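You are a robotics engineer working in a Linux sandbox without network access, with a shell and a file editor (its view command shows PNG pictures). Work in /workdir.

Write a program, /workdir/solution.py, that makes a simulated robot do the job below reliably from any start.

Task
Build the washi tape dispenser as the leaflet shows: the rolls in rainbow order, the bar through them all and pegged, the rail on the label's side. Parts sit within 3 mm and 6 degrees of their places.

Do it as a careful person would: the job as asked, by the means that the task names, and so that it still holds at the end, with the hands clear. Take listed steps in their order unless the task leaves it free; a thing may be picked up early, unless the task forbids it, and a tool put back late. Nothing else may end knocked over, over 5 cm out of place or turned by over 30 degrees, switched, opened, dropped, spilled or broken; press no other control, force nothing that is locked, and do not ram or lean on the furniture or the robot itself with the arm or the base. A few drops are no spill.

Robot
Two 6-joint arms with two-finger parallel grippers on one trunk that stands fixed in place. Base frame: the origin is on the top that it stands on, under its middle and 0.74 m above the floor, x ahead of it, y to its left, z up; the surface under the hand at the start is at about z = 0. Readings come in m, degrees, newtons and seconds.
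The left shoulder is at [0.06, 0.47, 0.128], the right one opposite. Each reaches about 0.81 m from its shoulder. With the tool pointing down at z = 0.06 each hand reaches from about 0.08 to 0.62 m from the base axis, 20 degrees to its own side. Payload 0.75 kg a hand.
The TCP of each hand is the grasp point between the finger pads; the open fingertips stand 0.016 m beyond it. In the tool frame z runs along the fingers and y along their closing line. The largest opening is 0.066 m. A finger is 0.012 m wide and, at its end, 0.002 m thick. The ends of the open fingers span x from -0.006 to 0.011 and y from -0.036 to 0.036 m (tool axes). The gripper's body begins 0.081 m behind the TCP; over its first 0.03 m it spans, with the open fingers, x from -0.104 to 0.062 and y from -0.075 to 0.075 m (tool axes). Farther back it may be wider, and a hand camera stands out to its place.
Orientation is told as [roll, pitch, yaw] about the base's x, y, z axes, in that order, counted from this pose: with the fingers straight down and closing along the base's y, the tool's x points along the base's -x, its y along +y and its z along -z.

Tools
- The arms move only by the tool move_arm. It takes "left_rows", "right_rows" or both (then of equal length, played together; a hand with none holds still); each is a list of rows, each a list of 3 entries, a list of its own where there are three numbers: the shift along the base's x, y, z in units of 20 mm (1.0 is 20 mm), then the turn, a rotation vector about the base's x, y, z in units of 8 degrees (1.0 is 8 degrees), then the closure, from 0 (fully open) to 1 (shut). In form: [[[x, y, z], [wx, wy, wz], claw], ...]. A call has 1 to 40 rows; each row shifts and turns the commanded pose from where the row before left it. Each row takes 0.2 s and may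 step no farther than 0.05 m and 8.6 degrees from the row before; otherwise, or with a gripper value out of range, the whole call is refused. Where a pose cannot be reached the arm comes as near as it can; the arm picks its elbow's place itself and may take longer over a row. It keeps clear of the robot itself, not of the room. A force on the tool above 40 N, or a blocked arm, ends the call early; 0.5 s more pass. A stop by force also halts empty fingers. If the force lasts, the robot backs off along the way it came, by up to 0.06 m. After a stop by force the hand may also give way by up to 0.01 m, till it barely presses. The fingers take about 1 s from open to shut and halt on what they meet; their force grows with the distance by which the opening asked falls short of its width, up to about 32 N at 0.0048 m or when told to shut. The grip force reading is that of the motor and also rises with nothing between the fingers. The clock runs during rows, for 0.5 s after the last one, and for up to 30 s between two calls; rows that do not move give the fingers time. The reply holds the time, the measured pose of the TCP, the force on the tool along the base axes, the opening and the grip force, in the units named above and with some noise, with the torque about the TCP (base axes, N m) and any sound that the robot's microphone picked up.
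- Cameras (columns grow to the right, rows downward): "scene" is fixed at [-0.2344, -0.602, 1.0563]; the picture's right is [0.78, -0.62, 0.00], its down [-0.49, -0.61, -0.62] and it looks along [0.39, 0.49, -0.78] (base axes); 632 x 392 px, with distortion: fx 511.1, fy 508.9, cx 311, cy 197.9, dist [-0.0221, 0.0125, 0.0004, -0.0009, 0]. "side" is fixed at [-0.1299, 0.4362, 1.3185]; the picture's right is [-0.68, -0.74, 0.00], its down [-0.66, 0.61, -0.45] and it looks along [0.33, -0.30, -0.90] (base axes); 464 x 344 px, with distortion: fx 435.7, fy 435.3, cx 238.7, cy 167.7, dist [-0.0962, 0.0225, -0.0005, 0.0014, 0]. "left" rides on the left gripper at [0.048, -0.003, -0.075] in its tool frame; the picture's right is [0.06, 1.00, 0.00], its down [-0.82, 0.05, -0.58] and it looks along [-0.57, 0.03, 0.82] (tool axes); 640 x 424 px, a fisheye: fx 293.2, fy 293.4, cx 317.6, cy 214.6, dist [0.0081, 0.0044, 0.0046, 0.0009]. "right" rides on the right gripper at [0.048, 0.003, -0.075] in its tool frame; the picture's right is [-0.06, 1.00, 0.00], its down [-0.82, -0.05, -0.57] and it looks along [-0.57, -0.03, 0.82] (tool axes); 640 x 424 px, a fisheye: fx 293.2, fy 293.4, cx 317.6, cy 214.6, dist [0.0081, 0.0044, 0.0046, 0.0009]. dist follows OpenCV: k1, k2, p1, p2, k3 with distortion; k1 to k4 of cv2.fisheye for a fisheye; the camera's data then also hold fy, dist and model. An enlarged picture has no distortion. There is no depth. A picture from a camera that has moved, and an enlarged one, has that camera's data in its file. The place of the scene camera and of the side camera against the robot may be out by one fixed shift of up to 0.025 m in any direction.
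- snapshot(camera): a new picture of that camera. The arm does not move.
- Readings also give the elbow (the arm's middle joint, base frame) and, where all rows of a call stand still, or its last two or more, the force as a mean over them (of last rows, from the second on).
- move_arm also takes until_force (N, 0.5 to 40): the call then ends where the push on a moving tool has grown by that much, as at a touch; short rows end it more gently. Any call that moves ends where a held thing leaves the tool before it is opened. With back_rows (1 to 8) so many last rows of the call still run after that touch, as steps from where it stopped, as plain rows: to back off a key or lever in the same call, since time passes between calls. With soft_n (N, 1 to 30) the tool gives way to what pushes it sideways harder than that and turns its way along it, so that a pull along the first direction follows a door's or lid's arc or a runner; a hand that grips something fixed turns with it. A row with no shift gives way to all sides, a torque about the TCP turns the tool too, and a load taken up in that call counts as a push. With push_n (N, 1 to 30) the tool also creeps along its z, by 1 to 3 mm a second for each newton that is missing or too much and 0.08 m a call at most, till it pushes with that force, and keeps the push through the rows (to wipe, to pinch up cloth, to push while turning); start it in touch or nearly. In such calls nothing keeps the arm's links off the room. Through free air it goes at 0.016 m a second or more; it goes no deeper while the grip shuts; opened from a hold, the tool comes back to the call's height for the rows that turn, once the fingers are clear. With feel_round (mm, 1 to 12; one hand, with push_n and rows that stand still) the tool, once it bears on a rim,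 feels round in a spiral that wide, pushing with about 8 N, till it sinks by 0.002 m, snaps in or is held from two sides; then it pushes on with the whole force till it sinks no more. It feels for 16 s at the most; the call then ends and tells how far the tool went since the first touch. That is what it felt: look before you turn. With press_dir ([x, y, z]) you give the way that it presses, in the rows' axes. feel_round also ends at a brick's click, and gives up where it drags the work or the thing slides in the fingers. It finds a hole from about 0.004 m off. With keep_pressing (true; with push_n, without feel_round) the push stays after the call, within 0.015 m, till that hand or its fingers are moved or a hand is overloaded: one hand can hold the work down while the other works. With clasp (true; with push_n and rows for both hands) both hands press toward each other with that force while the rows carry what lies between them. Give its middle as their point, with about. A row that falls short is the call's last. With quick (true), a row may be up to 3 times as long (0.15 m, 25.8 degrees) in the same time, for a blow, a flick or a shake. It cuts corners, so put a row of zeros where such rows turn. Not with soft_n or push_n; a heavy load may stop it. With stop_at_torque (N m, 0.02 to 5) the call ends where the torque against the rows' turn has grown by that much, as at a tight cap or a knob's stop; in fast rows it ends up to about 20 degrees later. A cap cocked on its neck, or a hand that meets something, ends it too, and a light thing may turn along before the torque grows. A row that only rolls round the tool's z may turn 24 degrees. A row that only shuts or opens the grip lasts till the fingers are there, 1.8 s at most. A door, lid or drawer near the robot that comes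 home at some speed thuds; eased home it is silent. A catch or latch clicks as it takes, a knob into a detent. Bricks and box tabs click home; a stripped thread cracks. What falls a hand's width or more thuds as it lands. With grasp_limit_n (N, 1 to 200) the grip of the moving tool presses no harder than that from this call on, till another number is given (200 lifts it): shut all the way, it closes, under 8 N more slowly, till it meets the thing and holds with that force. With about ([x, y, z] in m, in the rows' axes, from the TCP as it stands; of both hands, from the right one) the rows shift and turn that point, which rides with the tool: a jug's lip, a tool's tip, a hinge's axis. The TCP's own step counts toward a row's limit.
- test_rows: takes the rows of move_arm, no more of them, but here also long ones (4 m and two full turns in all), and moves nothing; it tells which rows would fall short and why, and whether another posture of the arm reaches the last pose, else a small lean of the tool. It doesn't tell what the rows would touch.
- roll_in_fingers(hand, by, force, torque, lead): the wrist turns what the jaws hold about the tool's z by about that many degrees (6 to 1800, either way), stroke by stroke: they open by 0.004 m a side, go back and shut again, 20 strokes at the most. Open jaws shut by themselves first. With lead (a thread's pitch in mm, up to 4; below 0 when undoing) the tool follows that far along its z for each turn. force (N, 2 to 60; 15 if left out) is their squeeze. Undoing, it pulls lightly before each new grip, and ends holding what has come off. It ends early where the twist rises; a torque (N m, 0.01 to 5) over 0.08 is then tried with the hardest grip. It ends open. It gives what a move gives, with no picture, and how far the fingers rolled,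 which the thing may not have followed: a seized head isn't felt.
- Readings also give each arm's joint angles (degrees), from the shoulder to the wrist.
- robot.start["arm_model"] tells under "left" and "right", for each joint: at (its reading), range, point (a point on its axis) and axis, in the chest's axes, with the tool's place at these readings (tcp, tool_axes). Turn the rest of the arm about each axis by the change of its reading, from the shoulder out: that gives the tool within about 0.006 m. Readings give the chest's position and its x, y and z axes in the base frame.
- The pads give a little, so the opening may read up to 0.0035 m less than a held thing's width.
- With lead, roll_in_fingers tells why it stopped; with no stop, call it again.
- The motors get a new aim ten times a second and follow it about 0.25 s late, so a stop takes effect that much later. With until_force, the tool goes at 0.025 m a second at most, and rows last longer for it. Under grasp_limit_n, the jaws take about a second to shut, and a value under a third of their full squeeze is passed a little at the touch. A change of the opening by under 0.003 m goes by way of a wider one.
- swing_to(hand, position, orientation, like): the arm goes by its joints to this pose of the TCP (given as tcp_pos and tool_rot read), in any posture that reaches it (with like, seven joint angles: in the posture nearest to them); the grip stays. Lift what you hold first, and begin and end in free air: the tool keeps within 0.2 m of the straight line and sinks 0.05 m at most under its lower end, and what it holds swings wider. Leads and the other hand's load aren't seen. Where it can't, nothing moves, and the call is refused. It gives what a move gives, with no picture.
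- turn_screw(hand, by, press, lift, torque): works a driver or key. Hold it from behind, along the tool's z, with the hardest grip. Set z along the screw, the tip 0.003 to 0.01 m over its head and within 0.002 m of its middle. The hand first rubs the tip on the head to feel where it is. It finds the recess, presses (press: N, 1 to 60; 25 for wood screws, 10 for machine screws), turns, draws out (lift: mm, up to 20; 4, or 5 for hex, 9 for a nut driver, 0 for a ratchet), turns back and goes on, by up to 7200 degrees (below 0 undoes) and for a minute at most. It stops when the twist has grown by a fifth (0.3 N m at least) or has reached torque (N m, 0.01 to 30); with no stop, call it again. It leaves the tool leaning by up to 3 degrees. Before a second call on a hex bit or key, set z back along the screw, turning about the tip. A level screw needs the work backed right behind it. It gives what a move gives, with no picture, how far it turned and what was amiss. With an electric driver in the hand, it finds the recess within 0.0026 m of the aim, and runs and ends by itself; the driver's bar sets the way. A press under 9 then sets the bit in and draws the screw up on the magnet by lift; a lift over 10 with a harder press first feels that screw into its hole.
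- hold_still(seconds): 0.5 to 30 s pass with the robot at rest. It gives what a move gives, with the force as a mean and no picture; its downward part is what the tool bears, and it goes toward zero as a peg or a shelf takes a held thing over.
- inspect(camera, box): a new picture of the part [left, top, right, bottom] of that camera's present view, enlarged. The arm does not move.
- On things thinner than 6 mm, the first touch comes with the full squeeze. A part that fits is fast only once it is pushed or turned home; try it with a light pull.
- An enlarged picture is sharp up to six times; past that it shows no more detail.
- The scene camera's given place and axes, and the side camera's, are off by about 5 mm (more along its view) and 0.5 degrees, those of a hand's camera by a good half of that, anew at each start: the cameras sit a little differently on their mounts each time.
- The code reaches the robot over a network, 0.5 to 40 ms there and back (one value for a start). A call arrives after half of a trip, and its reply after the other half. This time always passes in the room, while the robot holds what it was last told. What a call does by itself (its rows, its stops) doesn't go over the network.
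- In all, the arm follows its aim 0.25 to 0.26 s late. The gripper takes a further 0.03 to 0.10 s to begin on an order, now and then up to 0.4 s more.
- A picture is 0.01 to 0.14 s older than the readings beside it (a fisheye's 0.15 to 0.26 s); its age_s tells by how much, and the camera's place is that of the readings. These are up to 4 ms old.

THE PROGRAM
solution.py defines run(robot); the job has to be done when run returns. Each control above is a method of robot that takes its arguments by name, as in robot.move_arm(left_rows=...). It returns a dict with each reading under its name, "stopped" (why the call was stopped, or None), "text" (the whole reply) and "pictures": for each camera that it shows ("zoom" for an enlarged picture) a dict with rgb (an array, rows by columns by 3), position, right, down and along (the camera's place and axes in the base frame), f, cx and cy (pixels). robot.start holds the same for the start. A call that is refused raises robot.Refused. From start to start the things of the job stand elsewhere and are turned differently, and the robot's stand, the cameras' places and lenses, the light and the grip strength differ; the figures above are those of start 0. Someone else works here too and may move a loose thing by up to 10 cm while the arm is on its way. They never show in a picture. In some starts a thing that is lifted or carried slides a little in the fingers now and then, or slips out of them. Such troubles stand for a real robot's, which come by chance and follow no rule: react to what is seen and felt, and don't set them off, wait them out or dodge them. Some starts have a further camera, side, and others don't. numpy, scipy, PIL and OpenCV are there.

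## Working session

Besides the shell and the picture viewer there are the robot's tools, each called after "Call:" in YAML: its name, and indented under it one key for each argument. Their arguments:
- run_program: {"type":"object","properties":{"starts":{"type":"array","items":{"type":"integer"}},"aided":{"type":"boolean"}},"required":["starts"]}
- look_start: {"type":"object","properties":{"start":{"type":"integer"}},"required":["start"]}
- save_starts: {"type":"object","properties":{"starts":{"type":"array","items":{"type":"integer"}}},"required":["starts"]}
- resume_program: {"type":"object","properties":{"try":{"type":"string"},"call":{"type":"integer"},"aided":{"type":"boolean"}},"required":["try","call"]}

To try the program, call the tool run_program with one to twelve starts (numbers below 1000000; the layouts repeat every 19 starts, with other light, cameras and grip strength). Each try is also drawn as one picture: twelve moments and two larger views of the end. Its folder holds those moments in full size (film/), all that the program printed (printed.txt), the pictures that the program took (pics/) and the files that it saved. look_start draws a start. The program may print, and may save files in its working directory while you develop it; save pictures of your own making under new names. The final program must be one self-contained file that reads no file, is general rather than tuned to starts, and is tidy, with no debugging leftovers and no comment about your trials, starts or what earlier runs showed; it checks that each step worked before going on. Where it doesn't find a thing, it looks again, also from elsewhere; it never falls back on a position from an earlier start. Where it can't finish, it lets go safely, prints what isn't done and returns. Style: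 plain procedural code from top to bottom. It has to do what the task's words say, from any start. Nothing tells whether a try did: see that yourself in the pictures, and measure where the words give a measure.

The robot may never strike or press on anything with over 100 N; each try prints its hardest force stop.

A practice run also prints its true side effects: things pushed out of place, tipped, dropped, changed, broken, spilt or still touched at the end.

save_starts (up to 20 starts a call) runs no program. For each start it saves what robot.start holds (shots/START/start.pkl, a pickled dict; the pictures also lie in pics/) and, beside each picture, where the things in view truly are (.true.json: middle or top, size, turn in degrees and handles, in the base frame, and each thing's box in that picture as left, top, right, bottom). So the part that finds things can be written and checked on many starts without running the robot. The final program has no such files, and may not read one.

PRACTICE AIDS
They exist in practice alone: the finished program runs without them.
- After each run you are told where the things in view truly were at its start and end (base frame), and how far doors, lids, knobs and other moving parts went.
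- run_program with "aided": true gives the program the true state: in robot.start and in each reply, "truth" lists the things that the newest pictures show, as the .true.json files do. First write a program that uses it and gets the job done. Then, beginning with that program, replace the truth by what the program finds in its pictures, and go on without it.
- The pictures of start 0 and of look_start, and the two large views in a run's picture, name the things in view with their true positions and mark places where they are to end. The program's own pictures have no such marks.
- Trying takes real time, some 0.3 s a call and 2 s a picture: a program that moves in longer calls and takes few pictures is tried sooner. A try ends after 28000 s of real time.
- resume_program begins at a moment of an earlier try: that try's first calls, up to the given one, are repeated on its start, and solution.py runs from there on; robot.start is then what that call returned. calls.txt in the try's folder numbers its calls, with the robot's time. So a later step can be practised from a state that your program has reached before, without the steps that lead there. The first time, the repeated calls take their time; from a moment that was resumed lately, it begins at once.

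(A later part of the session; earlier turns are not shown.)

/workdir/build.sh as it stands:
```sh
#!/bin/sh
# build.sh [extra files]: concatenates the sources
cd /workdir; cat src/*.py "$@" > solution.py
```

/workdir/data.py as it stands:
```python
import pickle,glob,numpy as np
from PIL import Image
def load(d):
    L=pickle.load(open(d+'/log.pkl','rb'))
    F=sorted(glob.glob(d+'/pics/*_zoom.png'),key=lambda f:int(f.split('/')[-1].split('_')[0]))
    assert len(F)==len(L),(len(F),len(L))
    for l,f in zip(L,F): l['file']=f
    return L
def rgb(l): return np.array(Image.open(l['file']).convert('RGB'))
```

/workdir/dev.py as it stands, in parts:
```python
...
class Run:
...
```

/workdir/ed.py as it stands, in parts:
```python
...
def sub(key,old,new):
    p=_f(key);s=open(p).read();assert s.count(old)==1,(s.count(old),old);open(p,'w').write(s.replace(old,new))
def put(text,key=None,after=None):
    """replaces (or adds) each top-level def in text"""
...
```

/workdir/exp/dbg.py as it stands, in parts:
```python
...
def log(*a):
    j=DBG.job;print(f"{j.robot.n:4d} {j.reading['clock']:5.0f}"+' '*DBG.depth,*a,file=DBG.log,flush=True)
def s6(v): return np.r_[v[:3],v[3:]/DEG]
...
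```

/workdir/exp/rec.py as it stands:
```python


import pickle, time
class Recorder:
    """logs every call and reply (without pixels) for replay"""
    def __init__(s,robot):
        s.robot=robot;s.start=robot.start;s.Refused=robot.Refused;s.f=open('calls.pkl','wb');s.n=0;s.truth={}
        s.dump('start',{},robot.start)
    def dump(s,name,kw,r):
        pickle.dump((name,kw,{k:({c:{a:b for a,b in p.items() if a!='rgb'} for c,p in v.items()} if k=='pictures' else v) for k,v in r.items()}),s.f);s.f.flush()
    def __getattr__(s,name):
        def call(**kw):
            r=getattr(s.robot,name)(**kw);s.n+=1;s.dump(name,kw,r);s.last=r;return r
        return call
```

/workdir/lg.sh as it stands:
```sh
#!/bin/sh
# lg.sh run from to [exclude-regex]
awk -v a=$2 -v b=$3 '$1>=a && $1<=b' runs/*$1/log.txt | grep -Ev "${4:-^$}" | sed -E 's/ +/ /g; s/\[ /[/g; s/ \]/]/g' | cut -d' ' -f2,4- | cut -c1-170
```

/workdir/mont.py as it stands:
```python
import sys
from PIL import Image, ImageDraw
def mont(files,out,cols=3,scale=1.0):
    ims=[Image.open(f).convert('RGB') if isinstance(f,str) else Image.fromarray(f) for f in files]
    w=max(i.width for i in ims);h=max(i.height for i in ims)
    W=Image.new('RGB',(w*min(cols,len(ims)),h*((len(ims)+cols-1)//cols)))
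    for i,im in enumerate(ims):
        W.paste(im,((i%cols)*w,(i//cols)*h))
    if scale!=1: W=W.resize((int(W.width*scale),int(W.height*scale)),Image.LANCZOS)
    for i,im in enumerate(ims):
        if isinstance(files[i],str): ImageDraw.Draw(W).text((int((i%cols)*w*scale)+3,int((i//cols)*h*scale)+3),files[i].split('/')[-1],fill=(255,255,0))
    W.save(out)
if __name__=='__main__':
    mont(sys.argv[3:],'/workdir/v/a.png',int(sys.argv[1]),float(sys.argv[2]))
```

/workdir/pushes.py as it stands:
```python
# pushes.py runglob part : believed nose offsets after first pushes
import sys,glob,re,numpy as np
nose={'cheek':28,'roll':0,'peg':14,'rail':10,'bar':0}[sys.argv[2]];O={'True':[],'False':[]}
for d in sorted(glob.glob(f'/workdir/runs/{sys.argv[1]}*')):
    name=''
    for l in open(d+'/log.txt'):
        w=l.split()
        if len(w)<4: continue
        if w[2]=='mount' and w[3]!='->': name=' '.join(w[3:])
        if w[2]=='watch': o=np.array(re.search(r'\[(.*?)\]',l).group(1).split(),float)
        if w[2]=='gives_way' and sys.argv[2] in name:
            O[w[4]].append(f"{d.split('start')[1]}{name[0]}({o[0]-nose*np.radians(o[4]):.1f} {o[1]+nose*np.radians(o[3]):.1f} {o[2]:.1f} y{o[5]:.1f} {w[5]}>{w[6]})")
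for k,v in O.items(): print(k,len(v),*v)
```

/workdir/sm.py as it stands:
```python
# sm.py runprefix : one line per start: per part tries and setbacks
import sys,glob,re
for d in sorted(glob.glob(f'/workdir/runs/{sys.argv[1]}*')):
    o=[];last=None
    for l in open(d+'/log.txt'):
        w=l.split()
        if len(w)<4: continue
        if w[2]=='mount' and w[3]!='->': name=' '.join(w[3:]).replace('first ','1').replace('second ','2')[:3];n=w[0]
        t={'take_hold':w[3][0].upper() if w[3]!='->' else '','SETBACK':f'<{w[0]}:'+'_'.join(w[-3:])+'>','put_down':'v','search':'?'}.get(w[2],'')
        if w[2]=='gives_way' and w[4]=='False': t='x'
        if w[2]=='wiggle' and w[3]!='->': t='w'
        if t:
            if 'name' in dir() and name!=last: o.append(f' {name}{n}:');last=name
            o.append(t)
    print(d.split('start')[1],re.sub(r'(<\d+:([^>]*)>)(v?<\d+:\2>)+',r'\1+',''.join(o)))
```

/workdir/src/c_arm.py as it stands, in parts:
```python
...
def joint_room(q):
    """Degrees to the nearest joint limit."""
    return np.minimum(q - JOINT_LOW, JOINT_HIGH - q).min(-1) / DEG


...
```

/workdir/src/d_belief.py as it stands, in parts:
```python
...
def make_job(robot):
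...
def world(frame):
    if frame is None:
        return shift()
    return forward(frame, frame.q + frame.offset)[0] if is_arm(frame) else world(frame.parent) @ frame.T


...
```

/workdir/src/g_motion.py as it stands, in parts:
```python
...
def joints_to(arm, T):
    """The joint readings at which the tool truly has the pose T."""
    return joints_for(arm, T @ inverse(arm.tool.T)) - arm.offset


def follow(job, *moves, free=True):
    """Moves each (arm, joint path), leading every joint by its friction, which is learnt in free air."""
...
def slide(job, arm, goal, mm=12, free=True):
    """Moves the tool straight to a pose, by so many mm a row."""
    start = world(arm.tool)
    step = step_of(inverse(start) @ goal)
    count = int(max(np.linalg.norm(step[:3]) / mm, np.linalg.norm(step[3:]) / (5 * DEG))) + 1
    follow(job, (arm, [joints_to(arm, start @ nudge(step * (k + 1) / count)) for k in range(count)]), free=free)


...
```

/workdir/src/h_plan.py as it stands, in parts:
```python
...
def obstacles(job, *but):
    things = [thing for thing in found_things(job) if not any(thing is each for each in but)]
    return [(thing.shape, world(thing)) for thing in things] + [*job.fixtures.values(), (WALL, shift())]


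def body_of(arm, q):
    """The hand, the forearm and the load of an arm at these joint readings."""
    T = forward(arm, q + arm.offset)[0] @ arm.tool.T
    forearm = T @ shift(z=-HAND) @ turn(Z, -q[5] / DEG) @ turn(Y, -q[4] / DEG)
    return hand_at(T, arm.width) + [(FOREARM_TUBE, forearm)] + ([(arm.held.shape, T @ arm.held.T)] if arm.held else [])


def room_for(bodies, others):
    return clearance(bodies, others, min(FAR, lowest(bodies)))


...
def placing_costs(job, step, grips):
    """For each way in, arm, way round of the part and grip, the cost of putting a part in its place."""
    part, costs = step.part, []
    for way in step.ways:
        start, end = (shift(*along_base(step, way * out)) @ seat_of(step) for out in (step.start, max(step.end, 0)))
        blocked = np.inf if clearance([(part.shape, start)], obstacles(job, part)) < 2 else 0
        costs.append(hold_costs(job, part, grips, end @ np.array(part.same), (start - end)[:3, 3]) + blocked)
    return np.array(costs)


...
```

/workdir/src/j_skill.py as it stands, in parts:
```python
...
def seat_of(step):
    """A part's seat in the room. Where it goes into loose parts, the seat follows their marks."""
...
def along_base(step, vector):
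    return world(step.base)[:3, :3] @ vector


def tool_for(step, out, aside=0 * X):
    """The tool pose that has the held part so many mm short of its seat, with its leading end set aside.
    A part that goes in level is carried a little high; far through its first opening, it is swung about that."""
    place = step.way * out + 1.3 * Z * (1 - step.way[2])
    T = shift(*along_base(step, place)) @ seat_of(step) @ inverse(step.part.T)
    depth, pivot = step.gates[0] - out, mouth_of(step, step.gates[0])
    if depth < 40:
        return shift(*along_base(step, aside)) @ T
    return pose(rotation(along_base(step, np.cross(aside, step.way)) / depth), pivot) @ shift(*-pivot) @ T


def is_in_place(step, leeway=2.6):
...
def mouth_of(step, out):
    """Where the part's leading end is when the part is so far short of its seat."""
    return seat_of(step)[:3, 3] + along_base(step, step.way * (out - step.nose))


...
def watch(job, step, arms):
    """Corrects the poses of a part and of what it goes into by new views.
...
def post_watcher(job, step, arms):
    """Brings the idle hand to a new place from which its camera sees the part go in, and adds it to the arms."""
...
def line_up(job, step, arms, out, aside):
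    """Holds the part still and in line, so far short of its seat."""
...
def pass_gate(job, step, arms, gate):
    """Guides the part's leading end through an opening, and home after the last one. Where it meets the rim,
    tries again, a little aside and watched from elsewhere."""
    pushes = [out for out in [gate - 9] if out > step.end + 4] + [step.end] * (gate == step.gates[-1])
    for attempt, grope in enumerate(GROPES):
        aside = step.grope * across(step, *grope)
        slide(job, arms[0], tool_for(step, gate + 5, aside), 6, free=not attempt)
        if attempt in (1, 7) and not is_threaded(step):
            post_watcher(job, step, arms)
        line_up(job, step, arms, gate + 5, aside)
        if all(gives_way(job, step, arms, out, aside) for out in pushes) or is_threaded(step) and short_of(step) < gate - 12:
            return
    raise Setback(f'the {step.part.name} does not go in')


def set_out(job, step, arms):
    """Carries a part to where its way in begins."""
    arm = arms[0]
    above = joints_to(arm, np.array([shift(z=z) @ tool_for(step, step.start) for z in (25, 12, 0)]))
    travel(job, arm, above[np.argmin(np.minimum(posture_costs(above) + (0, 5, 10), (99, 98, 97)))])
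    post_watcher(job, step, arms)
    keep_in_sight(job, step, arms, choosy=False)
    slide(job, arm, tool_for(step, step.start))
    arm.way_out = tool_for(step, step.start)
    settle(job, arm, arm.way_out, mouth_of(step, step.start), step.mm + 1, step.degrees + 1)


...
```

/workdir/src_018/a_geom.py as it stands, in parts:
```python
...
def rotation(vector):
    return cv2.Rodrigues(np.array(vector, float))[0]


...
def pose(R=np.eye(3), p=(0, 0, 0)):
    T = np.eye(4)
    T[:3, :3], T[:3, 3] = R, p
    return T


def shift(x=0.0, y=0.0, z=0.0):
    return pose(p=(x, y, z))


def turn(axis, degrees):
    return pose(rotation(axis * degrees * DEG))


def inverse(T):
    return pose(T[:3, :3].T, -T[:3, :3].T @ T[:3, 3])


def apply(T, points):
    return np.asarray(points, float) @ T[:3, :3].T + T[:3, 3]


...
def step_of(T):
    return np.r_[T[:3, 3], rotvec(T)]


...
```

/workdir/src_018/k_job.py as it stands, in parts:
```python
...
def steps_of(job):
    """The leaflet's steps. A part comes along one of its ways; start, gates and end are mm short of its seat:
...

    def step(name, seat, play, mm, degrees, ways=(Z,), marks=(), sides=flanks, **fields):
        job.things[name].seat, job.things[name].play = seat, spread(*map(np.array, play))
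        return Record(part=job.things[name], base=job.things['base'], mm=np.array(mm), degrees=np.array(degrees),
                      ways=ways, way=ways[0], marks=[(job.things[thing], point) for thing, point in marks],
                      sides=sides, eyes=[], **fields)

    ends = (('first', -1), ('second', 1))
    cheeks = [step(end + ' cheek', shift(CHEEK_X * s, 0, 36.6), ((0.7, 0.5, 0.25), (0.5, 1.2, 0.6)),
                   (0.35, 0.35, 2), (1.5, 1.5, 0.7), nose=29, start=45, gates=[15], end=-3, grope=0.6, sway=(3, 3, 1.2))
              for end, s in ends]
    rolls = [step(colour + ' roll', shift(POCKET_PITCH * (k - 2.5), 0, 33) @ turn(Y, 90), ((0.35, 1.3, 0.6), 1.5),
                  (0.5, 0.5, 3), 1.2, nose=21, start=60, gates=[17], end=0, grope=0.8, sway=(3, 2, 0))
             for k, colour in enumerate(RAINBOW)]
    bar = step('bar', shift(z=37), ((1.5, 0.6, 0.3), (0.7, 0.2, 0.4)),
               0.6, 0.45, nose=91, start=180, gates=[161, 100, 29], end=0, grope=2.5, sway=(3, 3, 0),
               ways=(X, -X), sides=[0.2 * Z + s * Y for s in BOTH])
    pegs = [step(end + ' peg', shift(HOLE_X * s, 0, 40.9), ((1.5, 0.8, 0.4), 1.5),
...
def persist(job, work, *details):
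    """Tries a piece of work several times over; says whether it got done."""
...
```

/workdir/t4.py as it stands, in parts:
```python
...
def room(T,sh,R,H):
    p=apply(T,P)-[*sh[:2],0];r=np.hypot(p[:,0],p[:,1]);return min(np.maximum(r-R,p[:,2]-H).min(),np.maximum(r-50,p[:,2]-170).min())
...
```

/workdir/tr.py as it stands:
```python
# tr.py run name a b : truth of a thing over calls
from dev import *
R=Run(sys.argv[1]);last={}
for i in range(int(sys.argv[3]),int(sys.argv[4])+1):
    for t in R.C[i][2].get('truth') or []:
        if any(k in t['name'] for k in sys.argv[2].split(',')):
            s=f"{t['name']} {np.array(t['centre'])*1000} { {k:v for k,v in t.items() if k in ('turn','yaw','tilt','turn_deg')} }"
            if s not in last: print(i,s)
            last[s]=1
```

```bash
cd /workdir && ./py pushes.py 018 cheek | grep False;  ./py pushes.py 018 rail; ./lg.sh 018_start52 780 900 'see\|slide' | cut -c1-130 | head -70
```

```text
False 13 39s(-0.8 -5.1 10.5 y-0.2 6>15.4) 40s(-3.4 -0.5 15.5 y-0.2 6>15.8) 42f(-0.1 7.4 10.1 y0.0 6>16.4) 43f(0.2 -0.4 12.0 y-0.2 6>16.8) 43f(0.7 -6.3 10.5 y-0.7 6>17.6) 43f(-20.1 -5.6 7.2 y-1.3 6>18.7) 43f(-0.9 -1.5 11.6 y0.2 6>11.6) 43f(0.1 -9.7 9.6 y-0.1 6>16.6) 43f(-0.1 -8.8 9.1 y-0.1 6>16.8) 44f(0.8 2.7 13.9 y-0.3 6>15.8) 45s(-1.0 8.2 11.3 y-0.1 6>17.2) 49f(-0.1 5.7 11.6 y0.0 6>16.3) 53s(-0.4 6.8 8.6 y-0.4 6>16.4)
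True 19 39r(0.9 0.8 2.5 y-0.3 2>4.9) 39r(0.9 0.2 -0.1 y-0.1 -3>-0.0) 40r(-1.6 0.0 5.2 y-0.1 2>5.2) 40r(-0.2 0.5 0.3 y-0.4 -3>0.3) 45r(-0.6 0.2 1.8 y-0.3 2>3.4) 45r(-1.1 0.8 0.6 y0.0 -3>0.6) 46r(-0.5 0.2 1.6 y0.0 2>1.9) 46r(-1.1 -1.0 0.2 y-0.0 -3>0.2) 49r(-0.2 0.0 2.6 y0.2 2>3.9) 49r(-0.1 0.6 0.3 y-0.0 -3>0.4) 51r(-0.5 -0.1 2.0 y0.1 2>2.1) 51r(-0.2 -0.4 0.2 y0.1 -3>0.6) 52r(-2.7 0.7 5.5 y-0.2 2>6.2) 52r(-0.4 -0.1 1.8 y-0.3 2>1.9) 52r(0.0 -0.1 0.6 y0.2 -3>1.3) 53r(0.9 0.5 4.7 y-0.1 2>5.1) 53r(-1.1 0.2 0.1 y-0.2 -3>0.6) 56r(-0.2 1.0 5.2 y0.2 2>5.5) 56r(-0.3 0.8 -0.0 y0.1 -3>0.3)
False 4 40r(0.0 -0.0 3.5 y0.2 2>7.9) 51r(2.5 -0.7 6.4 y0.3 2>7.4) 52r(0.5 -0.8 4.2 y0.4 2>9.6) 52r(0.7 -0.7 1.0 y0.1 -3>2.5)
780 slide -> [0.3 0.7 2.9 0. -0.5 -0.4] 
781 settle -> [0.8 0.2 -0.8 -0.4 -0.3 -0.4] 
781 pass_gate 11
782 slide -> [-2.7 -0.2 -0.1 -0.1 0. -0.] 
785 see base r784:s0.85 c0.75 L210 d0.7/0.9 l785:s0.87 c0.77 L385 d0.6/0.1
785 see rail r784:s0.92 c0.92 L189 d0.3/1.0
785 see rail l785:s0.92 c0.94 L198 d1.8/1.2
785 watch -> [-1.5 2.5 15.6 0.1 0.1 0.1] 
792 settle -> [-0.2 0. -0.3 0.4 -0.5 0.] 
795 see base r794:s0.89 c0.82 L199 d0.8/0.5 l795:s0.86 c0.70 L397 d0.3/0.1
795 see rail r794:s0.92 c0.91 L187 d0.2/0.9
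795 see rail l795:s0.92 c0.96 L201 d0.7/0.8
795 watch -> [-0. 0.6 15.6 -0.3 -0.3 -0.1] 
797 settle -> [-0.2 0.4 -0.2 0.4 -0.3 -0.1] 
798 slide -> [0.9 2.8 10.4 0.8 -1.3 0.2] 
798 wiggle 13.7
799 wiggle -> 9.9 
802 see base r801:s0.89 c0.77 L175 d1.1/0.6 l802:s0.88 c0.79 L412 d0.3/0.3
802 see rail r801:s0.90 c0.89 L180 d0.2/5.1
802 see rail l802:s0.94 c0.96 L197 d0.5/0.4
802 watch -> [-0.6 -0.4 9. -0.8 3.9 0.1] 
802 wiggle 14.4
803 wiggle -> 4.5 
806 see base r805:s0.90 c0.80 L166 d0.8/0.5 l806:s0.85 c0.79 L393 d0.5/0.3
806 see rail r805:s0.90 c0.82 L172 d0.2/4.5
806 see rail l806:s0.93 c0.95 L192 d0.2/0.2
806 watch -> [1.2 -0.7 4.2 -0.3 3.9 0.4] 
806 gives_way -> False 2 9.6 [0. 0. 0.] 
807 slide -> [1.3 -0.5 -1. -0.3 -0.2 0.1] 
809 post_watcher -> [190.3 -16.1 158.1] 
812 see base r811:s0.89 c0.70 L177 d0.9/0.4 l812:s0.84 c0.64 L301 d1.1/0.1
812 see rail r811:s0.88 c0.83 L171 d0.4/0.4
812 see rail l812:s0.93 c0.90 L102 d0.3/0.2
812 watch -> [-0.2 -0.4 16.8 -0.3 0.1 0.] 
814 settle -> [0.4 0.1 -0.7 0.1 -0.5 0.] 
817 see base r816:s0.88 c0.69 L174 d0.7/0.4 l817:s0.83 c0.66 L256 d0.6/0.2
817 see rail r816:s0.88 c0.81 L175 d0.4/0.4
817 see rail l817:s0.93 c0.87 L104 d0.2/0.1
817 watch -> [0.2 -0.2 15.5 -0.3 0.1 0.] 
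818 slide -> [3.4 2.7 9.1 0.6 -1.1 0.2] 
818 wiggle 12.1
819 wiggle -> 6.1 
822 see base r821:s0.82 c0.76 L162 d0.7/0.4 l822:s0.84 c0.67 L294 d0.4/0.1
822 see rail r821:s0.85 c0.77 L172 d0.2/1.1
822 see rail l822:s0.93 c0.87 L108 d0.2/0.2
822 watch -> [-2.6 0.8 5.5 -0.6 0.5 -0.2] 
822 gives_way -> True 2 6.2 [0. 0. 0.] 
823 slide -> [-0. 0.8 7.4 0.4 -0.6 -0.2] 
823 wiggle 5.0
824 wiggle -> 0.8 
827 see base r826:s0.79 c0.63 L161 d0.5/0.2 l827:s0.87 c0.67 L274 d0.3/0.2
827 see rail r826:s0.87 c0.76 L183 d0.6/1.1
827 see rail l827:s0.93 c0.89 L120 d0.2/0.1
827 watch -> [1.2 -0.5 1.1 -0.6 0.9 0.] 
827 wiggle 2.4
828 wiggle -> 1.4 
831 see base r830:s0.87 c0.72 L159 d0.6/0.2 l831:s0.81 c0.65 L250 d0.9/0.2
831 see rail r830:s0.86 c0.70 L177 d0.2/1.3
831 see rail l831:s0.93 c0.89 L119 d0.3/0.2
831 watch -> [0.9 -0.6 1. -0.7 1. 0.1] 
831 gives_way -> False -3 2.5 [0. 0. 0.] 
832 slide -> [1.2 -0.3 0.4 0.1 -0.1 0.1] 
835 see base r834:s0.77 c0.77 L174 d0.7/0.1 l835:s0.85 c0.71 L295 d0.4/0.1
835 see rail r834:s0.87 c0.70 L178 d0.6/0.4
835 see rail l835:s0.92 c0.81 L115 d0.2/0.1
835 watch -> [0.1 -1.9 16.9 -0.2 0.2 0.1] 
843 settle -> [0.4 0. 1. -0.4 -0.4 0.2] 
846 see base r845:s0.88 c0.75 L175 d0.6/0.4 l846:s0.82 c0.60 L301 d0.6/0.0
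846 see rail r845:s0.85 c0.67 L176 d0.6/0.6
846 see rail l846:s0.94 c0.92 L108 d0.3/0.2
```

```bash
cd /workdir && cat > p.py <<'EOF'
from ed import *
put('''
def tipped(degrees):
    """A cheek's pose when it is tipped onto one lower corner, and that drawn in from the end of its slot."""
    corner = shift(0, -30 * np.sign(degrees), -29)
    return shift(y=degrees / 3) @ corner @ turn(X, degrees) @ inverse(corner)
''','j_skill','along_base')
put('''
def tool_for(step, out, aside=0 * X):
    """The tool pose that has the held part so many mm short of its seat, with its leading end set aside.
    A part that goes in level is carried a little high; far through its first opening, it is swung about that."""
    depth, pivot = step.gates[0] - out, mouth_of(step, step.gates[0])
    place = along_base(step, step.way * out + 1.3 * Z * (1 - step.way[2]))
    T = shift(*place) @ seat_of(step) @ tipped(step.cant * (depth < 5)) @ inverse(step.part.T)
    if depth < 40:
        return shift(*along_base(step, aside)) @ T
    return pose(rotation(along_base(step, np.cross(aside, step.way)) / depth), pivot) @ shift(*-pivot) @ T
''')
put('''
def choose_cant(job, step, arm):
    """Tips a part to the side on which the arm has more room."""
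    rooms = {}
    for cant in (step.cant, -step.cant):
        step.cant = cant
        q = joints_to(arm, tool_for(step, step.gates[0]))
        rooms[cant] = min(room_for(body_of(arm, q)[:4], obstacles(job, step.part)), joint_room(q))
    step.cant = max(rooms, key=rooms.get)


def hook_in(job, step, arm, aside):
    """Feels for the slot with the low corner of a tipped part, draws that to the slot's end and rights the part."""
    end = -np.sign(step.cant) * Y
    feel = [(2.5 + t / 6, 1.8 * np.sin(t) * X) for t in np.linspace(0, 4 * np.pi, 17)]
    path = [(-2, 0), (1, 0), *feel, (4.8, 2.5 * end), (4.8, 5 * end), (4.8, 5 * end), (5.5, 2.2 * end), (8, 2 * end)]
    tools = [tool_for(step, step.gates[0] - depth, aside + over) for depth, over in path]
    follow(job, (arm, [joints_to(arm, T) for T in tools]), free=False)
''','j_skill','across')
sub('j_skill',"""        line_up(job, step, arms, gate + 5, aside)
""","""        line_up(job, step, arms, gate + 5, aside)
        if step.cant:
            hook_in(job, step, arms[0], aside)
""")
sub('j_skill',"""    arm = arms[0]
    above =""","""    arm = arms[0]
    choose_cant(job, step, arm)
    above =""")
sub('k_job',"sides=flanks, **fields):","sides=flanks, cant=0, **fields):")
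sub('k_job',"sides=sides, eyes=[],","sides=sides, cant=cant, eyes=[],")
sub('k_job',"sway=(3, 3, 1.2))","sway=(3, 3, 1.2), cant=6)")
EOF
python3 p.py; cat > exp/cheeks.py <<'EOF'


_pass_gate=pass_gate
RNG=np.random.default_rng(1)
def pass_gate(job,step,arms,gate):
    for k in range(4):
        seat=step.part.seat;step.part.seat=seat@shift(*RNG.normal(0,(.4,.8),2),RNG.normal(0,.5))@turn(Z,RNG.normal(0,.4)) if k<3 else seat
        log('TRIAL',s6(step_of(inverse(seat)@step.part.seat)))
        try: _pass_gate(job,step,arms,gate)
        finally: step.part.seat=seat
        if k<3:
            slide(job,arms[0],shift(z=35)@world(arms[0].tool),free=False);step.cant*=-1;post_watcher(job,step,arms);watch(job,step,arms);slide(job,arms[0],tool_for(step,45))
def run(robot):
    job=make_job(robot);steps=steps_of(job)
    for work in [(get_bearings,),(make_room,steps),(mount,steps[0]),(mount,steps[1])]: persist(job,*work)
EOF
./build.sh exp/cheeks.py exp/rec.py exp/dbg.py; (timeout 550 ./py t_plan.py 23 34 > v/tp1.txt 2>&1 &) ; timeout 550 ./py t_plan.py 27 31 35; cat v/tp1.txt
```

```text
27
  leaflet [605.33 -22.31] [[0.6, -0.02, 0.133]]
  shift right [ 0.13 20.   -0.    0.    0.   13.  ] 14
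1che:L16(0.1)/0s 2che:L61R(2.5)/0s red :R12(0.7)/1s oran:L30R(1.9)/1s yell:R15(1.4)/1s gree:R16(0.9)/1s blue:R0(1.4)/1s viol:R34(5.4)/1s bar:R15(1.3)/0s 1peg:L0R(1.7)/0s 2peg:L14R(1.7)/1s rail:R0(0.3)/0s 
31
  shift right [  5.25 -39.65   0.01  -0.     0.    26.  ] 60
1che:L3RL(0.1)/0s 2che:L15(0.1)/0s red :R32(1.1)/1s oran:L30R(1.9)/1s yell:R15(0.9)/1s gree:L44R(0.8)/1s blue:R12(0.9)/1s viol:L30R(3.6)/1s bar:R15(1.3)/0s 1peg:R1LR(1.7)/1s 2peg:L1R(1.7)/1s rail:R0(0.3)/0s 
35
1che:L4(4.0)/0s 2che:L13(0.1)/0s red :L16(0.6)/1s oran:L1R(0.8)/2s yell:L15(0.8)/1s gree:L2R(2.2)/1s blue:L16R(2.3)/2s viol:L44(2.2)/1s bar:L15(1.3)/1s 1peg:R14(1.7)/1s 2peg:L15(1.7)/1s rail:R0(0.3)/0s 
23
  leaflet [ 591.84 -155.79] [[0.587, -0.157, 0.133]]
1che:R16(0.1)/0s 2che:R4(0.0)/0s red :R17(0.6)/1s oran:L0R(0.8)/1s yell:R15(0.8)/1s gree:R32(2.9)/1s blue:R11(0.9)/1s viol:L30R(3.6)/1s bar:R15(1.4)/0s 1peg:L14R(4.5)/0s 2peg:L0R(1.7)/1s rail:R0(0.3)/0s 
34
  shift right [-9.66 17.51  0.    0.    0.    0.  ] 11
1che:R61(2.3)/0s 2che:L45R(4.4)/0s red :R11(0.7)/1s oran:L44R(0.8)/1s yell:R15(0.8)/1s gree:R30(3.4)/1s blue:R16(0.9)/1s viol:R33(3.6)/1s bar:L45R(2.2)/0s 1peg:L1R(1.7)/0s 2peg:L1R(1.7)/1s rail:R15(0.7)/0s 
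```

Call:
run_program:
  starts: [42,43,49]
  aided: true

```text
start 42: the program ran to its end; ended at 341 s after 298 calls; force stops 0; side effects: none; picture: runs/021_start42/film.png
truly, at the start (base frame, m): dispenser base middle [0.313, -0.224, 0.015], turned -164.0 degrees; dotted tape roll middle [0.178, 0.132, 0.029], turned -166.0 degrees; dotted tape roll middle [0.142, 0.277, 0.029], turned -166.0 degrees; dotted tape roll middle [0.203, 0.035, 0.029], turned -166.0 degrees; dotted tape roll middle [0.166, 0.18, 0.029], turned -166.0 degrees; dotted tape roll middle [0.19, 0.083, 0.029], turned -166.0 degrees; dotted tape roll middle [0.154, 0.229, 0.029], turned -166.0 degrees; end cheek middle [0.291, 0.043, 0.035], turned -86.0 degrees; lock peg middle [0.133, 0.013, 0.006], turned -31.0 degrees; end cheek middle [0.295, -0.011, 0.035], turned -86.0 degrees; lock peg middle [0.152, -0.105, 0.006], turned 71.0 degrees; spindle bar middle [0.213, -0.453, 0.018], turned -58.0 degrees; notched rail middle [0.258, -0.426, 0.016], turned -58.0 degrees; parts holder middle [0.296, -0.031, 0.011], turned -86.0 degrees; roll holder middle [0.171, 0.156, 0.007], turned -76.0 degrees; bar rest middle [0.235, -0.439, 0.007], turned -58.0 degrees
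truly, at the end (base frame, m): dispenser base middle [0.313, -0.224, 0.015], turned -164.0 degrees; dotted tape roll middle [0.178, 0.132, 0.029], turned -166.0 degrees; dotted tape roll middle [0.142, 0.277, 0.029], turned -166.0 degrees; dotted tape roll middle [0.203, 0.035, 0.029], turned -166.0 degrees; dotted tape roll middle [0.166, 0.18, 0.029], turned -166.0 degrees; dotted tape roll middle [0.19, 0.083, 0.029], turned -166.0 degrees; dotted tape roll middle [0.154, 0.229, 0.029], turned -166.0 degrees; end cheek middle [0.377, -0.206, 0.037], turned -164.0 degrees; lock peg middle [0.133, 0.013, 0.006], turned -31.0 degrees; end cheek middle [0.25, -0.241, 0.037], turned -164.0 degrees; lock peg middle [0.152, -0.105, 0.006], turned 71.0 degrees; spindle bar middle [0.213, -0.453, 0.018], turned -58.0 degrees; notched rail middle [0.258, -0.426, 0.016], turned -58.0 degrees; parts holder middle [0.296, -0.035, 0.011], turned -86.0 degrees; bar rest middle [0.235, -0.439, 0.007], turned -58.0 degrees; roll holder middle [0.171, 0.156, 0.007], turned -76.0 degrees

start 43: the program ran to its end; ended at 493 s after 374 calls; force stops 0; side effects: none; picture: runs/021_start43/film.png
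truly, at the start (base frame, m): dispenser base middle [0.226, 0.023, 0.015], turned -160.0 degrees; dotted tape roll middle [0.189, 0.238, 0.029], turned -179.0 degrees; dotted tape roll middle [0.185, 0.388, 0.029], turned -179.0 degrees; dotted tape roll middle [0.191, 0.138, 0.029], turned -179.0 degrees; dotted tape roll middle [0.188, 0.288, 0.029], turned -179.0 degrees; dotted tape roll middle [0.19, 0.188, 0.029], turned -179.0 degrees; dotted tape roll middle [0.186, 0.338, 0.029], turned -179.0 degrees; end cheek middle [0.391, 0.241, 0.035], turned -81.0 degrees; lock peg middle [0.344, -0.065, 0.006], turned -73.0 degrees; end cheek middle [0.4, 0.187, 0.035], turned -81.0 degrees; lock peg middle [0.288, 0.423, 0.006], turned 41.0 degrees; spindle bar middle [0.106, -0.198, 0.018], turned -116.0 degrees; notched rail middle [0.153, -0.221, 0.016], turned -116.0 degrees; parts holder middle [0.403, 0.167, 0.011], turned -81.0 degrees; leaflet middle [0.593, 0.095, 0.133], turned -96.0 degrees; roll holder middle [0.187, 0.263, 0.007], turned -89.0 degrees
truly, at the end (base frame, m): dispenser base middle [0.177, -0.009, 0.015], turned -141.0 degrees; dotted tape roll middle [0.189, 0.238, 0.029], turned -179.0 degrees; dotted tape roll middle [0.185, 0.388, 0.029], turned -179.0 degrees; dotted tape roll middle [0.191, 0.138, 0.029], turned -179.0 degrees; dotted tape roll middle [0.188, 0.288, 0.029], turned -179.0 degrees; dotted tape roll middle [0.19, 0.188, 0.029], turned -179.0 degrees; dotted tape roll middle [0.186, 0.338, 0.029], turned -179.0 degrees; end cheek middle [0.126, -0.051, 0.037], turned -141.0 degrees; lock peg middle [0.344, -0.065, 0.006], turned -73.0 degrees; end cheek middle [0.229, 0.032, 0.037], turned -141.0 degrees;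 lock peg middle [0.288, 0.423, 0.006], turned 41.0 degrees; spindle bar middle [0.106, -0.198, 0.018], turned -116.0 degrees; notched rail middle [0.153, -0.221, 0.016], turned -116.0 degrees; bar rest middle [0.129, -0.209, 0.007], turned -116.0 degrees; roll holder middle [0.187, 0.263, 0.007], turned -89.0 degrees; parts holder middle [0.403, 0.168, 0.011], turned -81.0 degrees
the base is not where it was

start 49: the program ran to its end; ended at 422 s after 361 calls; force stops 0; side effects: none; picture: runs/021_start49/film.png
truly, at the start (base frame, m): dispenser base middle [0.418, -0.257, 0.015], turned -69.0 degrees; dotted tape roll middle [0.154, 0.188, 0.029], turned 165.0 degrees; dotted tape roll middle [0.192, 0.333, 0.029], turned 165.0 degrees; dotted tape roll middle [0.129, 0.091, 0.029], turned 165.0 degrees; dotted tape roll middle [0.167, 0.236, 0.029], turned 165.0 degrees; dotted tape roll middle [0.142, 0.139, 0.029], turned 165.0 degrees; dotted tape roll middle [0.18, 0.285, 0.029], turned 165.0 degrees; end cheek middle [0.359, 0.368, 0.035], turned -89.0 degrees; lock peg middle [0.438, 0.004, 0.006], turned -115.0 degrees; end cheek middle [0.361, 0.313, 0.035], turned -89.0 degrees; lock peg middle [0.425, 0.117, 0.006], turned 175.0 degrees; spindle bar middle [0.149, -0.175, 0.018], turned -85.0 degrees; notched rail middle [0.201, -0.171, 0.016], turned -85.0 degrees; parts holder middle [0.361, 0.293, 0.011], turned -89.0 degrees; bar rest middle [0.175, -0.173, 0.007], turned -85.0 degrees; roll holder middle [0.16, 0.212, 0.007], turned -105.0 degrees
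truly, at the end (base frame, m): dispenser base middle [0.419, -0.256, 0.015], turned -70.0 degrees; dotted tape roll middle [0.154, 0.188, 0.029], turned 165.0 degrees; dotted tape roll middle [0.192, 0.333, 0.029], turned 165.0 degrees; dotted tape roll middle [0.129, 0.091, 0.029], turned 165.0 degrees; dotted tape roll middle [0.167, 0.236, 0.029], turned 165.0 degrees; dotted tape roll middle [0.142, 0.139, 0.029], turned 165.0 degrees; dotted tape roll middle [0.18, 0.285, 0.029], turned 165.0 degrees; end cheek middle [0.397, -0.193, 0.037], turned -71.0 degrees; lock peg middle [0.438, 0.004, 0.006], turned -115.0 degrees; end cheek middle [0.441, -0.317, 0.037], turned -70.0 degrees; lock peg middle [0.425, 0.117, 0.006], turned 175.0 degrees; spindle bar middle [0.149, -0.175, 0.018], turned -85.0 degrees; notched rail middle [0.201, -0.171, 0.016], turned -85.0 degrees; leaflet middle [0.609, -0.052, 0.133], turned -89.0 degrees; bar rest middle [0.175, -0.173, 0.007], turned -85.0 degrees
```

```bash
cd /workdir && ./py sm.py 021; ./py pushes.py 021 cheek
```

```text
42  1ch35:R 2ch168:R
43  2ch168:RL<61:where_it_was>?L 1ch93:L 2ch235:Lw
49  1ch35:LR 2ch189:LR
True 48 42f(0.1 -0.8 5.5 y0.4 6>5.7) 42f(0.4 1.3 -0.4 y0.3 -3>1.2) 42f(0.4 -0.7 4.8 y-0.2 6>5.0) 42f(-0.0 -0.9 0.3 y-0.2 -3>0.5) 42f(0.4 0.7 5.5 y0.3 6>6.2) 42f(0.1 1.1 -0.1 y0.1 -3>0.3) 42f(0.3 0.9 5.0 y0.3 6>5.1) 42f(0.2 0.7 -0.0 y0.3 -3>0.6) 42s(0.2 0.5 6.3 y0.5 6>6.3) 42s(-0.1 0.2 -0.1 y0.0 -3>0.0) 42s(-0.5 -0.4 5.1 y-0.1 6>5.1) 42s(-0.6 -0.7 -0.4 y-0.3 -3>-0.0) 42s(0.4 -0.3 6.6 y-0.1 6>6.8) 42s(0.3 -0.2 -0.9 y-0.1 -3>-0.8) 42s(0.4 0.2 6.5 y0.3 6>6.7) 42s(-0.1 -0.5 -0.3 y0.1 -3>-0.2) 43f(0.0 -0.2 5.2 y-0.2 6>5.3) 43f(0.2 -0.1 -0.7 y-0.1 -3>-0.6) 43f(0.4 -0.1 4.3 y-0.1 6>4.6) 43f(0.5 0.8 -0.2 y-0.1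 -3>-0.0) 43f(0.0 0.2 5.2 y0.0 6>5.4) 43f(0.1 0.3 -0.8 y0.1 -3>-0.7) 43f(0.4 -0.2 5.2 y-0.0 6>5.8) 43f(0.8 0.5 -0.4 y0.1 -3>-0.2) 43s(0.0 0.5 9.7 y0.1 6>9.8) 43s(0.0 0.1 -0.3 y-0.1 -3>-0.2) 43s(0.4 0.8 5.7 y0.2 6>5.9) 43s(-0.1 -0.0 -0.3 y0.1 -3>-0.1) 43s(0.1 0.9 7.7 y-0.1 6>7.7) 43s(0.2 0.8 -1.0 y-0.5 -3>-0.7) 43s(0.3 0.2 7.0 y0.0 6>7.1) 43s(0.3 0.3 -0.6 y-0.0 -3>-0.5) 49f(-0.0 -0.7 7.8 y1.0 6>7.9) 49f(-0.5 0.4 -0.2 y0.3 -3>-0.1) 49f(-0.9 0.1 5.3 y-0.1 6>5.3) 49f(-0.8 0.2 -0.2 y0.3 -3>-0.1) 49f(0.4 -0.3 9.2 y-0.1 6>9.4) 49f(0.3 0.4 -0.6 y0.0 -3>-0.5) 49f(-0.5 1.6 5.6 y-0.1 6>5.6) 49f(-0.5 1.5 0.3 y-0.0 -3>0.5) 49s(0.2 -0.5 6.2 y0.0 6>6.5) 49s(0.1 0.3 -0.8 y-0.0 -3>-0.6) 49s(0.2 0.8 5.0 y0.4 6>5.1) 49s(0.2 1.2 -0.6 y0.3 -3>-0.3) 49s(0.4 -0.7 5.7 y-0.3 6>5.8) 49s(-0.1 0.3 -1.6 y-0.1 -3>-1.4) 49s(-0.3 0.0 5.8 y0.1 6>6.0) 49s(-0.1 0.2 -1.0 y0.0 -3>-0.8)
False 0
```

```bash
cd /workdir && ./lg.sh 021_start43 28 93 'slide' | cut -c1-140 | grep -v "find ->.*\(roll\|peg\|cheek\|rail\|bar\|holder\)"; ./py tr.py 021_start43 'base' 0 100 | cut -c1-100
```

```text
29 find -> base [225.4 24.2 -0.] z[-0. 0. 1.] 
32 see base r32:s0.76 c0.59 L937 d2.3/0.2
35 see base l35:s0.77 c0.73 L986 d3.0/0.3
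35 base_shift -> [-6.9 -18.8 0. 0. -0. 13.] [19s]
36 take_hold right base pad[0. 0. 23.] z[0. -0. -1.] y[1. 0. 0.] q[72.1 51.4 55.5 -1.7 74.3 -39.8]
39 see base r39:s0.78 c0.79 L978 d1.9/0.1
39 see roll holder r39:s0.74 c0.67 L371 d1.8/0.3
42 see base r42:s0.78 c0.79 L589 d0.5/0.8
47 settle -> [-1.6 0.1 0.1 -0.1 0.1 -0.3] 
48 take_hold -> width 41.1 
54 see base r54:s0.71 c0.77 L829 d3.8/2.6
54 base_shift -> [0. 0. 0. -0. -0. 13.] [13s]
55 take_hold left base pad[0. 0. 23.] z[0. -0. -1.] y[-1. -0. 0.] q[-68.9 39.6 76.2 0.3 64.1 -6.6]
58 see base l58:s0.80 c0.83 L956 d3.1/0.2
58 see yellow roll l58:-
58 see roll holder l58:-
61 see base l61:s0.22 c0.36 L559 d2.5/0.6
61 SETBACK the base is not where it was
65 search base
71 see roll holder l68:s0.91 c0.85 L347 d0.8/0.1 r71:s0.92 c0.89 L504 d1.3/0.2
71 see parts holder l68:s0.94 c0.87 L228 d0.9/0.4 r71:s0.80 c0.73 L507 d1.2/0.6
71 see bar l68:s0.93 c0.91 L195 d0.8/0.1 r71:-
71 see bar rest l68:s0.80 c0.69 L427 d1.4/0.2 r71:-
71 see rail l68:s0.94 c0.99 L161 d0.7/0.0 r71:-
71 see first cheek l68:- r71:s0.86 c0.85 L155 d0.6/0.2
71 see second cheek l68:- r71:s0.89 c0.72 L78 d1.5/0.4
71 see red roll l68:- r71:s0.93 c0.93 L148 d0.7/0.4
71 see orange roll l68:- r71:-
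71 see yellow roll l68:s0.94 c0.98 L143 d0.4/0.9 r71:s0.92 c0.92 L170 d0.7/0.5
71 see green roll l68:- r71:s0.93 c0.97 L145 d0.6/0.2
71 see blue roll l68:s0.80 c0.74 L137 d1.2/0.5 r71:s0.86 c0.83 L162 d0.6/0.3
71 see violet roll l68:- r71:s0.91 c0.95 L108 d0.8/0.1
71 see first peg l68:s0.86 c0.88 L79 d0.6/1.0 r71:-
71 see second peg l68:- r71:-
71 find -> base [179.7 -8.9 0.] z[0. 0. 1.] 
74 see base r74:s0.71 c0.52 L879 d1.0/0.1
77 see base l77:s0.78 c0.83 L936 d2.5/0.3
77 base_shift -> [0. 0. 0. 0. 0. 13.] [12s]
78 take_hold left base pad[0. 0. 23.] z[0. -0. -1.] y[-1. -0. 0.] q[-76.1 45.6 65.2 0.2 68.9 -13.2]
81 see base l81:s0.80 c0.82 L963 d1.9/0.2
81 see bar l81:-
81 see bar rest l81:s0.90 c0.83 L99 d1.5/0.2
84 see base l84:s0.65 c0.79 L571 d1.3/0.4
86 settle -> [0.2 0.7 0.7 0.3 -0. -0.1] 
87 take_hold -> width 41.1 
93 see base l93:s0.78 c0.83 L838 d1.1/3.5
93 mount first cheek
0 dispenser base [226.  23.  15.] {'yaw': -160.0, 'tilt': 0}
48 dispenser base [225.  23.  15.] {'yaw': -160.0, 'tilt': 0}
49 dispenser base [227.  40.  15.] {'yaw': -150.0, 'tilt': 0}
59 dispenser base [179. -10.  15.] {'yaw': -150.0, 'tilt': 0}
88 dispenser base [178. -11.  15.] {'yaw': -141.0, 'tilt': 0}
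```

```bash
cd /workdir && cat > rel.py <<'EOF'
# rel.py run name a b : truth of a thing in the base's frame over calls
from dev import *
R=Run(sys.argv[1]);last=None;base=None
for i,(n,kw,r) in enumerate(R.C):
    T=r.get('truth') or []
    base=next((t for t in T if 'base' in t['name']),base)
    if not int(sys.argv[3])<=i<=int(sys.argv[4]): continue
    o=[(apply(turn(Z,-base['yaw']),1000*np.subtract(t['centre'],[*base['centre'][:2],0])).round(1).tolist(),t['tilt']) for t in T if sys.argv[2] in t['name']]
    if o and o!=last: print(i,*o,end=' | ')
    last=o or last
EOF
./py rel.py 018_start39 spindle 495 1100; echo; ./lg.sh 018_start39 490 532 'see' | cut -c1-140;  ./lg.sh 018_start39 985 1100 'xx' | tail -22 | cut -c1-140; ./py tr.py 018_start53 leaflet 0 1100
```

```text
495 ([-33.0, 0.4, 42.0], 2) | 497 ([-34.0, -0.6, 42.0], 2) | 498 ([-33.0, 0.4, 40.0], 2) | 502 ([-33.0, 0.4, 39.0], 3) | 503 ([-20.0, 0.7, 39.0], 2) | 507 ([0.0, 0.0, 39.0], 2) | 511 ([-1.0, -0.0, 38.0], 0) | 525 ([0.0, 0.0, 38.0], 0) | 526 ([-0.0, 1.0, 38.0], 0) | 527 ([2.0, 0.0, 40.0], 1) | 528 ([2.0, 0.0, 38.0], 0) | 610 ([-0.0, 1.0, 52.0], 12) | 611 ([-3.0, -0.1, 51.0], 12) | 615 ([2.0, 1.0, 46.0], 7) | 616 ([2.0, 2.0, 46.0], 7) | 619 ([1.0, 1.0, 45.0], 7) | 628 ([-2.1, 3.0, 46.0], 7) | 757 ([-2.0, 1.0, 45.0], 9) | 758 ([-1.0, -0.0, 45.0], 10) | 761 ([-1.0, -2.0, 42.0], 9) | 768 ([0.0, -1.0, 43.0], 9) | 769 ([0.0, -1.0, 42.0], 10) | 770 ([0.0, -1.0, 42.0], 9) | 771 ([0.0, -1.0, 43.0], 9) | 773 ([-1.0, -1.0, 42.0], 9) | 779 ([-1.0, -1.0, 43.0], 9) | 780 ([-1.0, -1.0, 42.0], 9) | 781 ([-1.0, -0.0, 43.0], 9) | 782 ([-1.0, -1.0, 42.0], 9) | 783 ([-1.0, -2.0, 42.0], 10) | 784 ([-0.9, -3.0, 43.0], 9) | 787 ([-2.0, -2.0, 42.0], 9) | 808 ([-2.0, -2.0, 43.0], 10) | 809 ([-2.0, -1.0, 42.0], 10) | 819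 ([-1.0, -2.0, 43.0], 15) | 823 ([0.0, -2.0, 43.0], 13) | 824 ([1.0, -2.0, 43.0], 13) | 825 ([1.0, -2.0, 43.0], 12) | 830 ([0.0, -2.0, 43.0], 11) | 831 ([0.0, -2.0, 43.0], 10) | 834 ([0.0, -1.0, 42.0], 9) | 835 ([0.0, -2.0, 42.0], 9) | 836 ([-1.0, -2.0, 42.0], 8) | 837 ([-0.9, -3.0, 43.0], 8) | 840 ([-0.9, -3.0, 42.0], 10) | 841 ([-0.9, -3.0, 42.0], 11) | 844 ([0.0, -2.0, 43.0], 9) | 845 ([0.0, -2.0, 42.0], 9) | 846 ([-1.0, -2.0, 42.0], 9) | 856 ([0.0, -2.0, 42.0], 9) | 859 ([1.1, -3.0, 43.0], 9) | 860 ([0.0, -2.0, 42.0], 9) | 861 ([-0.9, -3.0, 42.0], 8) | 862 ([0.1, -4.0, 43.0], 8) | 865 ([0.1, -4.0, 43.0], 10) | 866 ([1.1, -4.0, 43.0], 10) | 869 ([-0.9, -3.0, 42.0], 9) | 891 ([0.1, -3.0, 43.0], 9) | 892 ([-1.0, -0.0, 38.0], 0) | 923 ([0.0, 0.0, 38.0], 0) | 966 ([-3.0, -1.1, 38.0], 0) | 
492 watch -> [-90.9 0.1 2.5 -0.2 -0.2 0.3] 
492 gives_way -> True 91 91.0 [0. 0. 0.] 
492 pass_gate 29
493 slide -> [-0.6 0.1 2.2 -0.1 -0.3 -0.4] 
496 watch -> [-33.6 -0.2 3. -0.3 0.4 -0.5] 
498 settle -> [0.3 0.1 -0.3 -0.2 -0. 0.1] 
501 watch -> [-33.8 -0.4 1.8 0.1 0.3 0.1] 
502 settle -> [0.6 0.5 0.4 -0.1 0.2 -0.2] 
503 slide -> [0.3 -0.4 0.7 -0.2 -0. -0.2] 
506 watch -> [-20.6 0.2 1.7 0.1 0.1 -0.2] 
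506 gives_way -> True 20 20.6 [0. 0. 0.] 
507 slide -> [0.5 -0.5 1. -0.2 0.2 -0.2] 
510 watch -> [-0.6 -0.8 1.3 0. 0.5 -0.1] 
510 gives_way -> True 0 0.7 [0. 0. 0.] 
512 slide -> [0. -0.9 -0.8 -0.2 0.2 0.] 
515 watch -> [-1.4 -0.5 -0.1 -0.8 0.7 -0.5] 
515 first_grip -> 
516 take_hold right bar pad[-83. 0. 0.] z[0.5 0. -0.9] y[0. 1. 0.] q[50.7 23.9 104.4 30.6 30.8 -61.8]
520 slide -> [0.8 -0.1 0.9 -0.1 -0.2 -0.5] 
523 slide -> [0.8 0.3 0.1 0.1 -0.3 -0.4] 
524 settle -> [-0.1 -0.1 -0. -0.1 -0.1 -0.4] 
525 take_hold -> width 11.5 
525 fit_in right pad[-81.3 0. 0.4] z[0.5 0. -0.9] y[-0. 1. -0.] q[50.3 24.4 103.8 32.9 31.5 -64.2]
526 post_watcher -> [-11.4 -38.8 228.7] 
527 settle -> [-0.4 0. 0.3 -0.2 -0.9 -0.7] 
529 slide -> [0.4 1.2 0.7 0.4 -0.2 -0.4] 
532 watch -> [0.7 0.1 -0.7 -0.7 0.6 -0.1] 
532 mount -> DONE bar [0. 0. -0. 0. 0. -0.] [9s]
532 mount first peg
0 leaflet [ 587. -240.  133.] {'yaw': -91.0, 'tilt': 0}
197 leaflet [ 599. -241.  133.] {'yaw': -88.0, 'tilt': 0}Traceback (most recent call last):
  File "/workdir/tr.py", line 5, in <module>
    for t in R.C[i][2].get('truth') or []:
             ~~~^^^
IndexError: list index out of range
```

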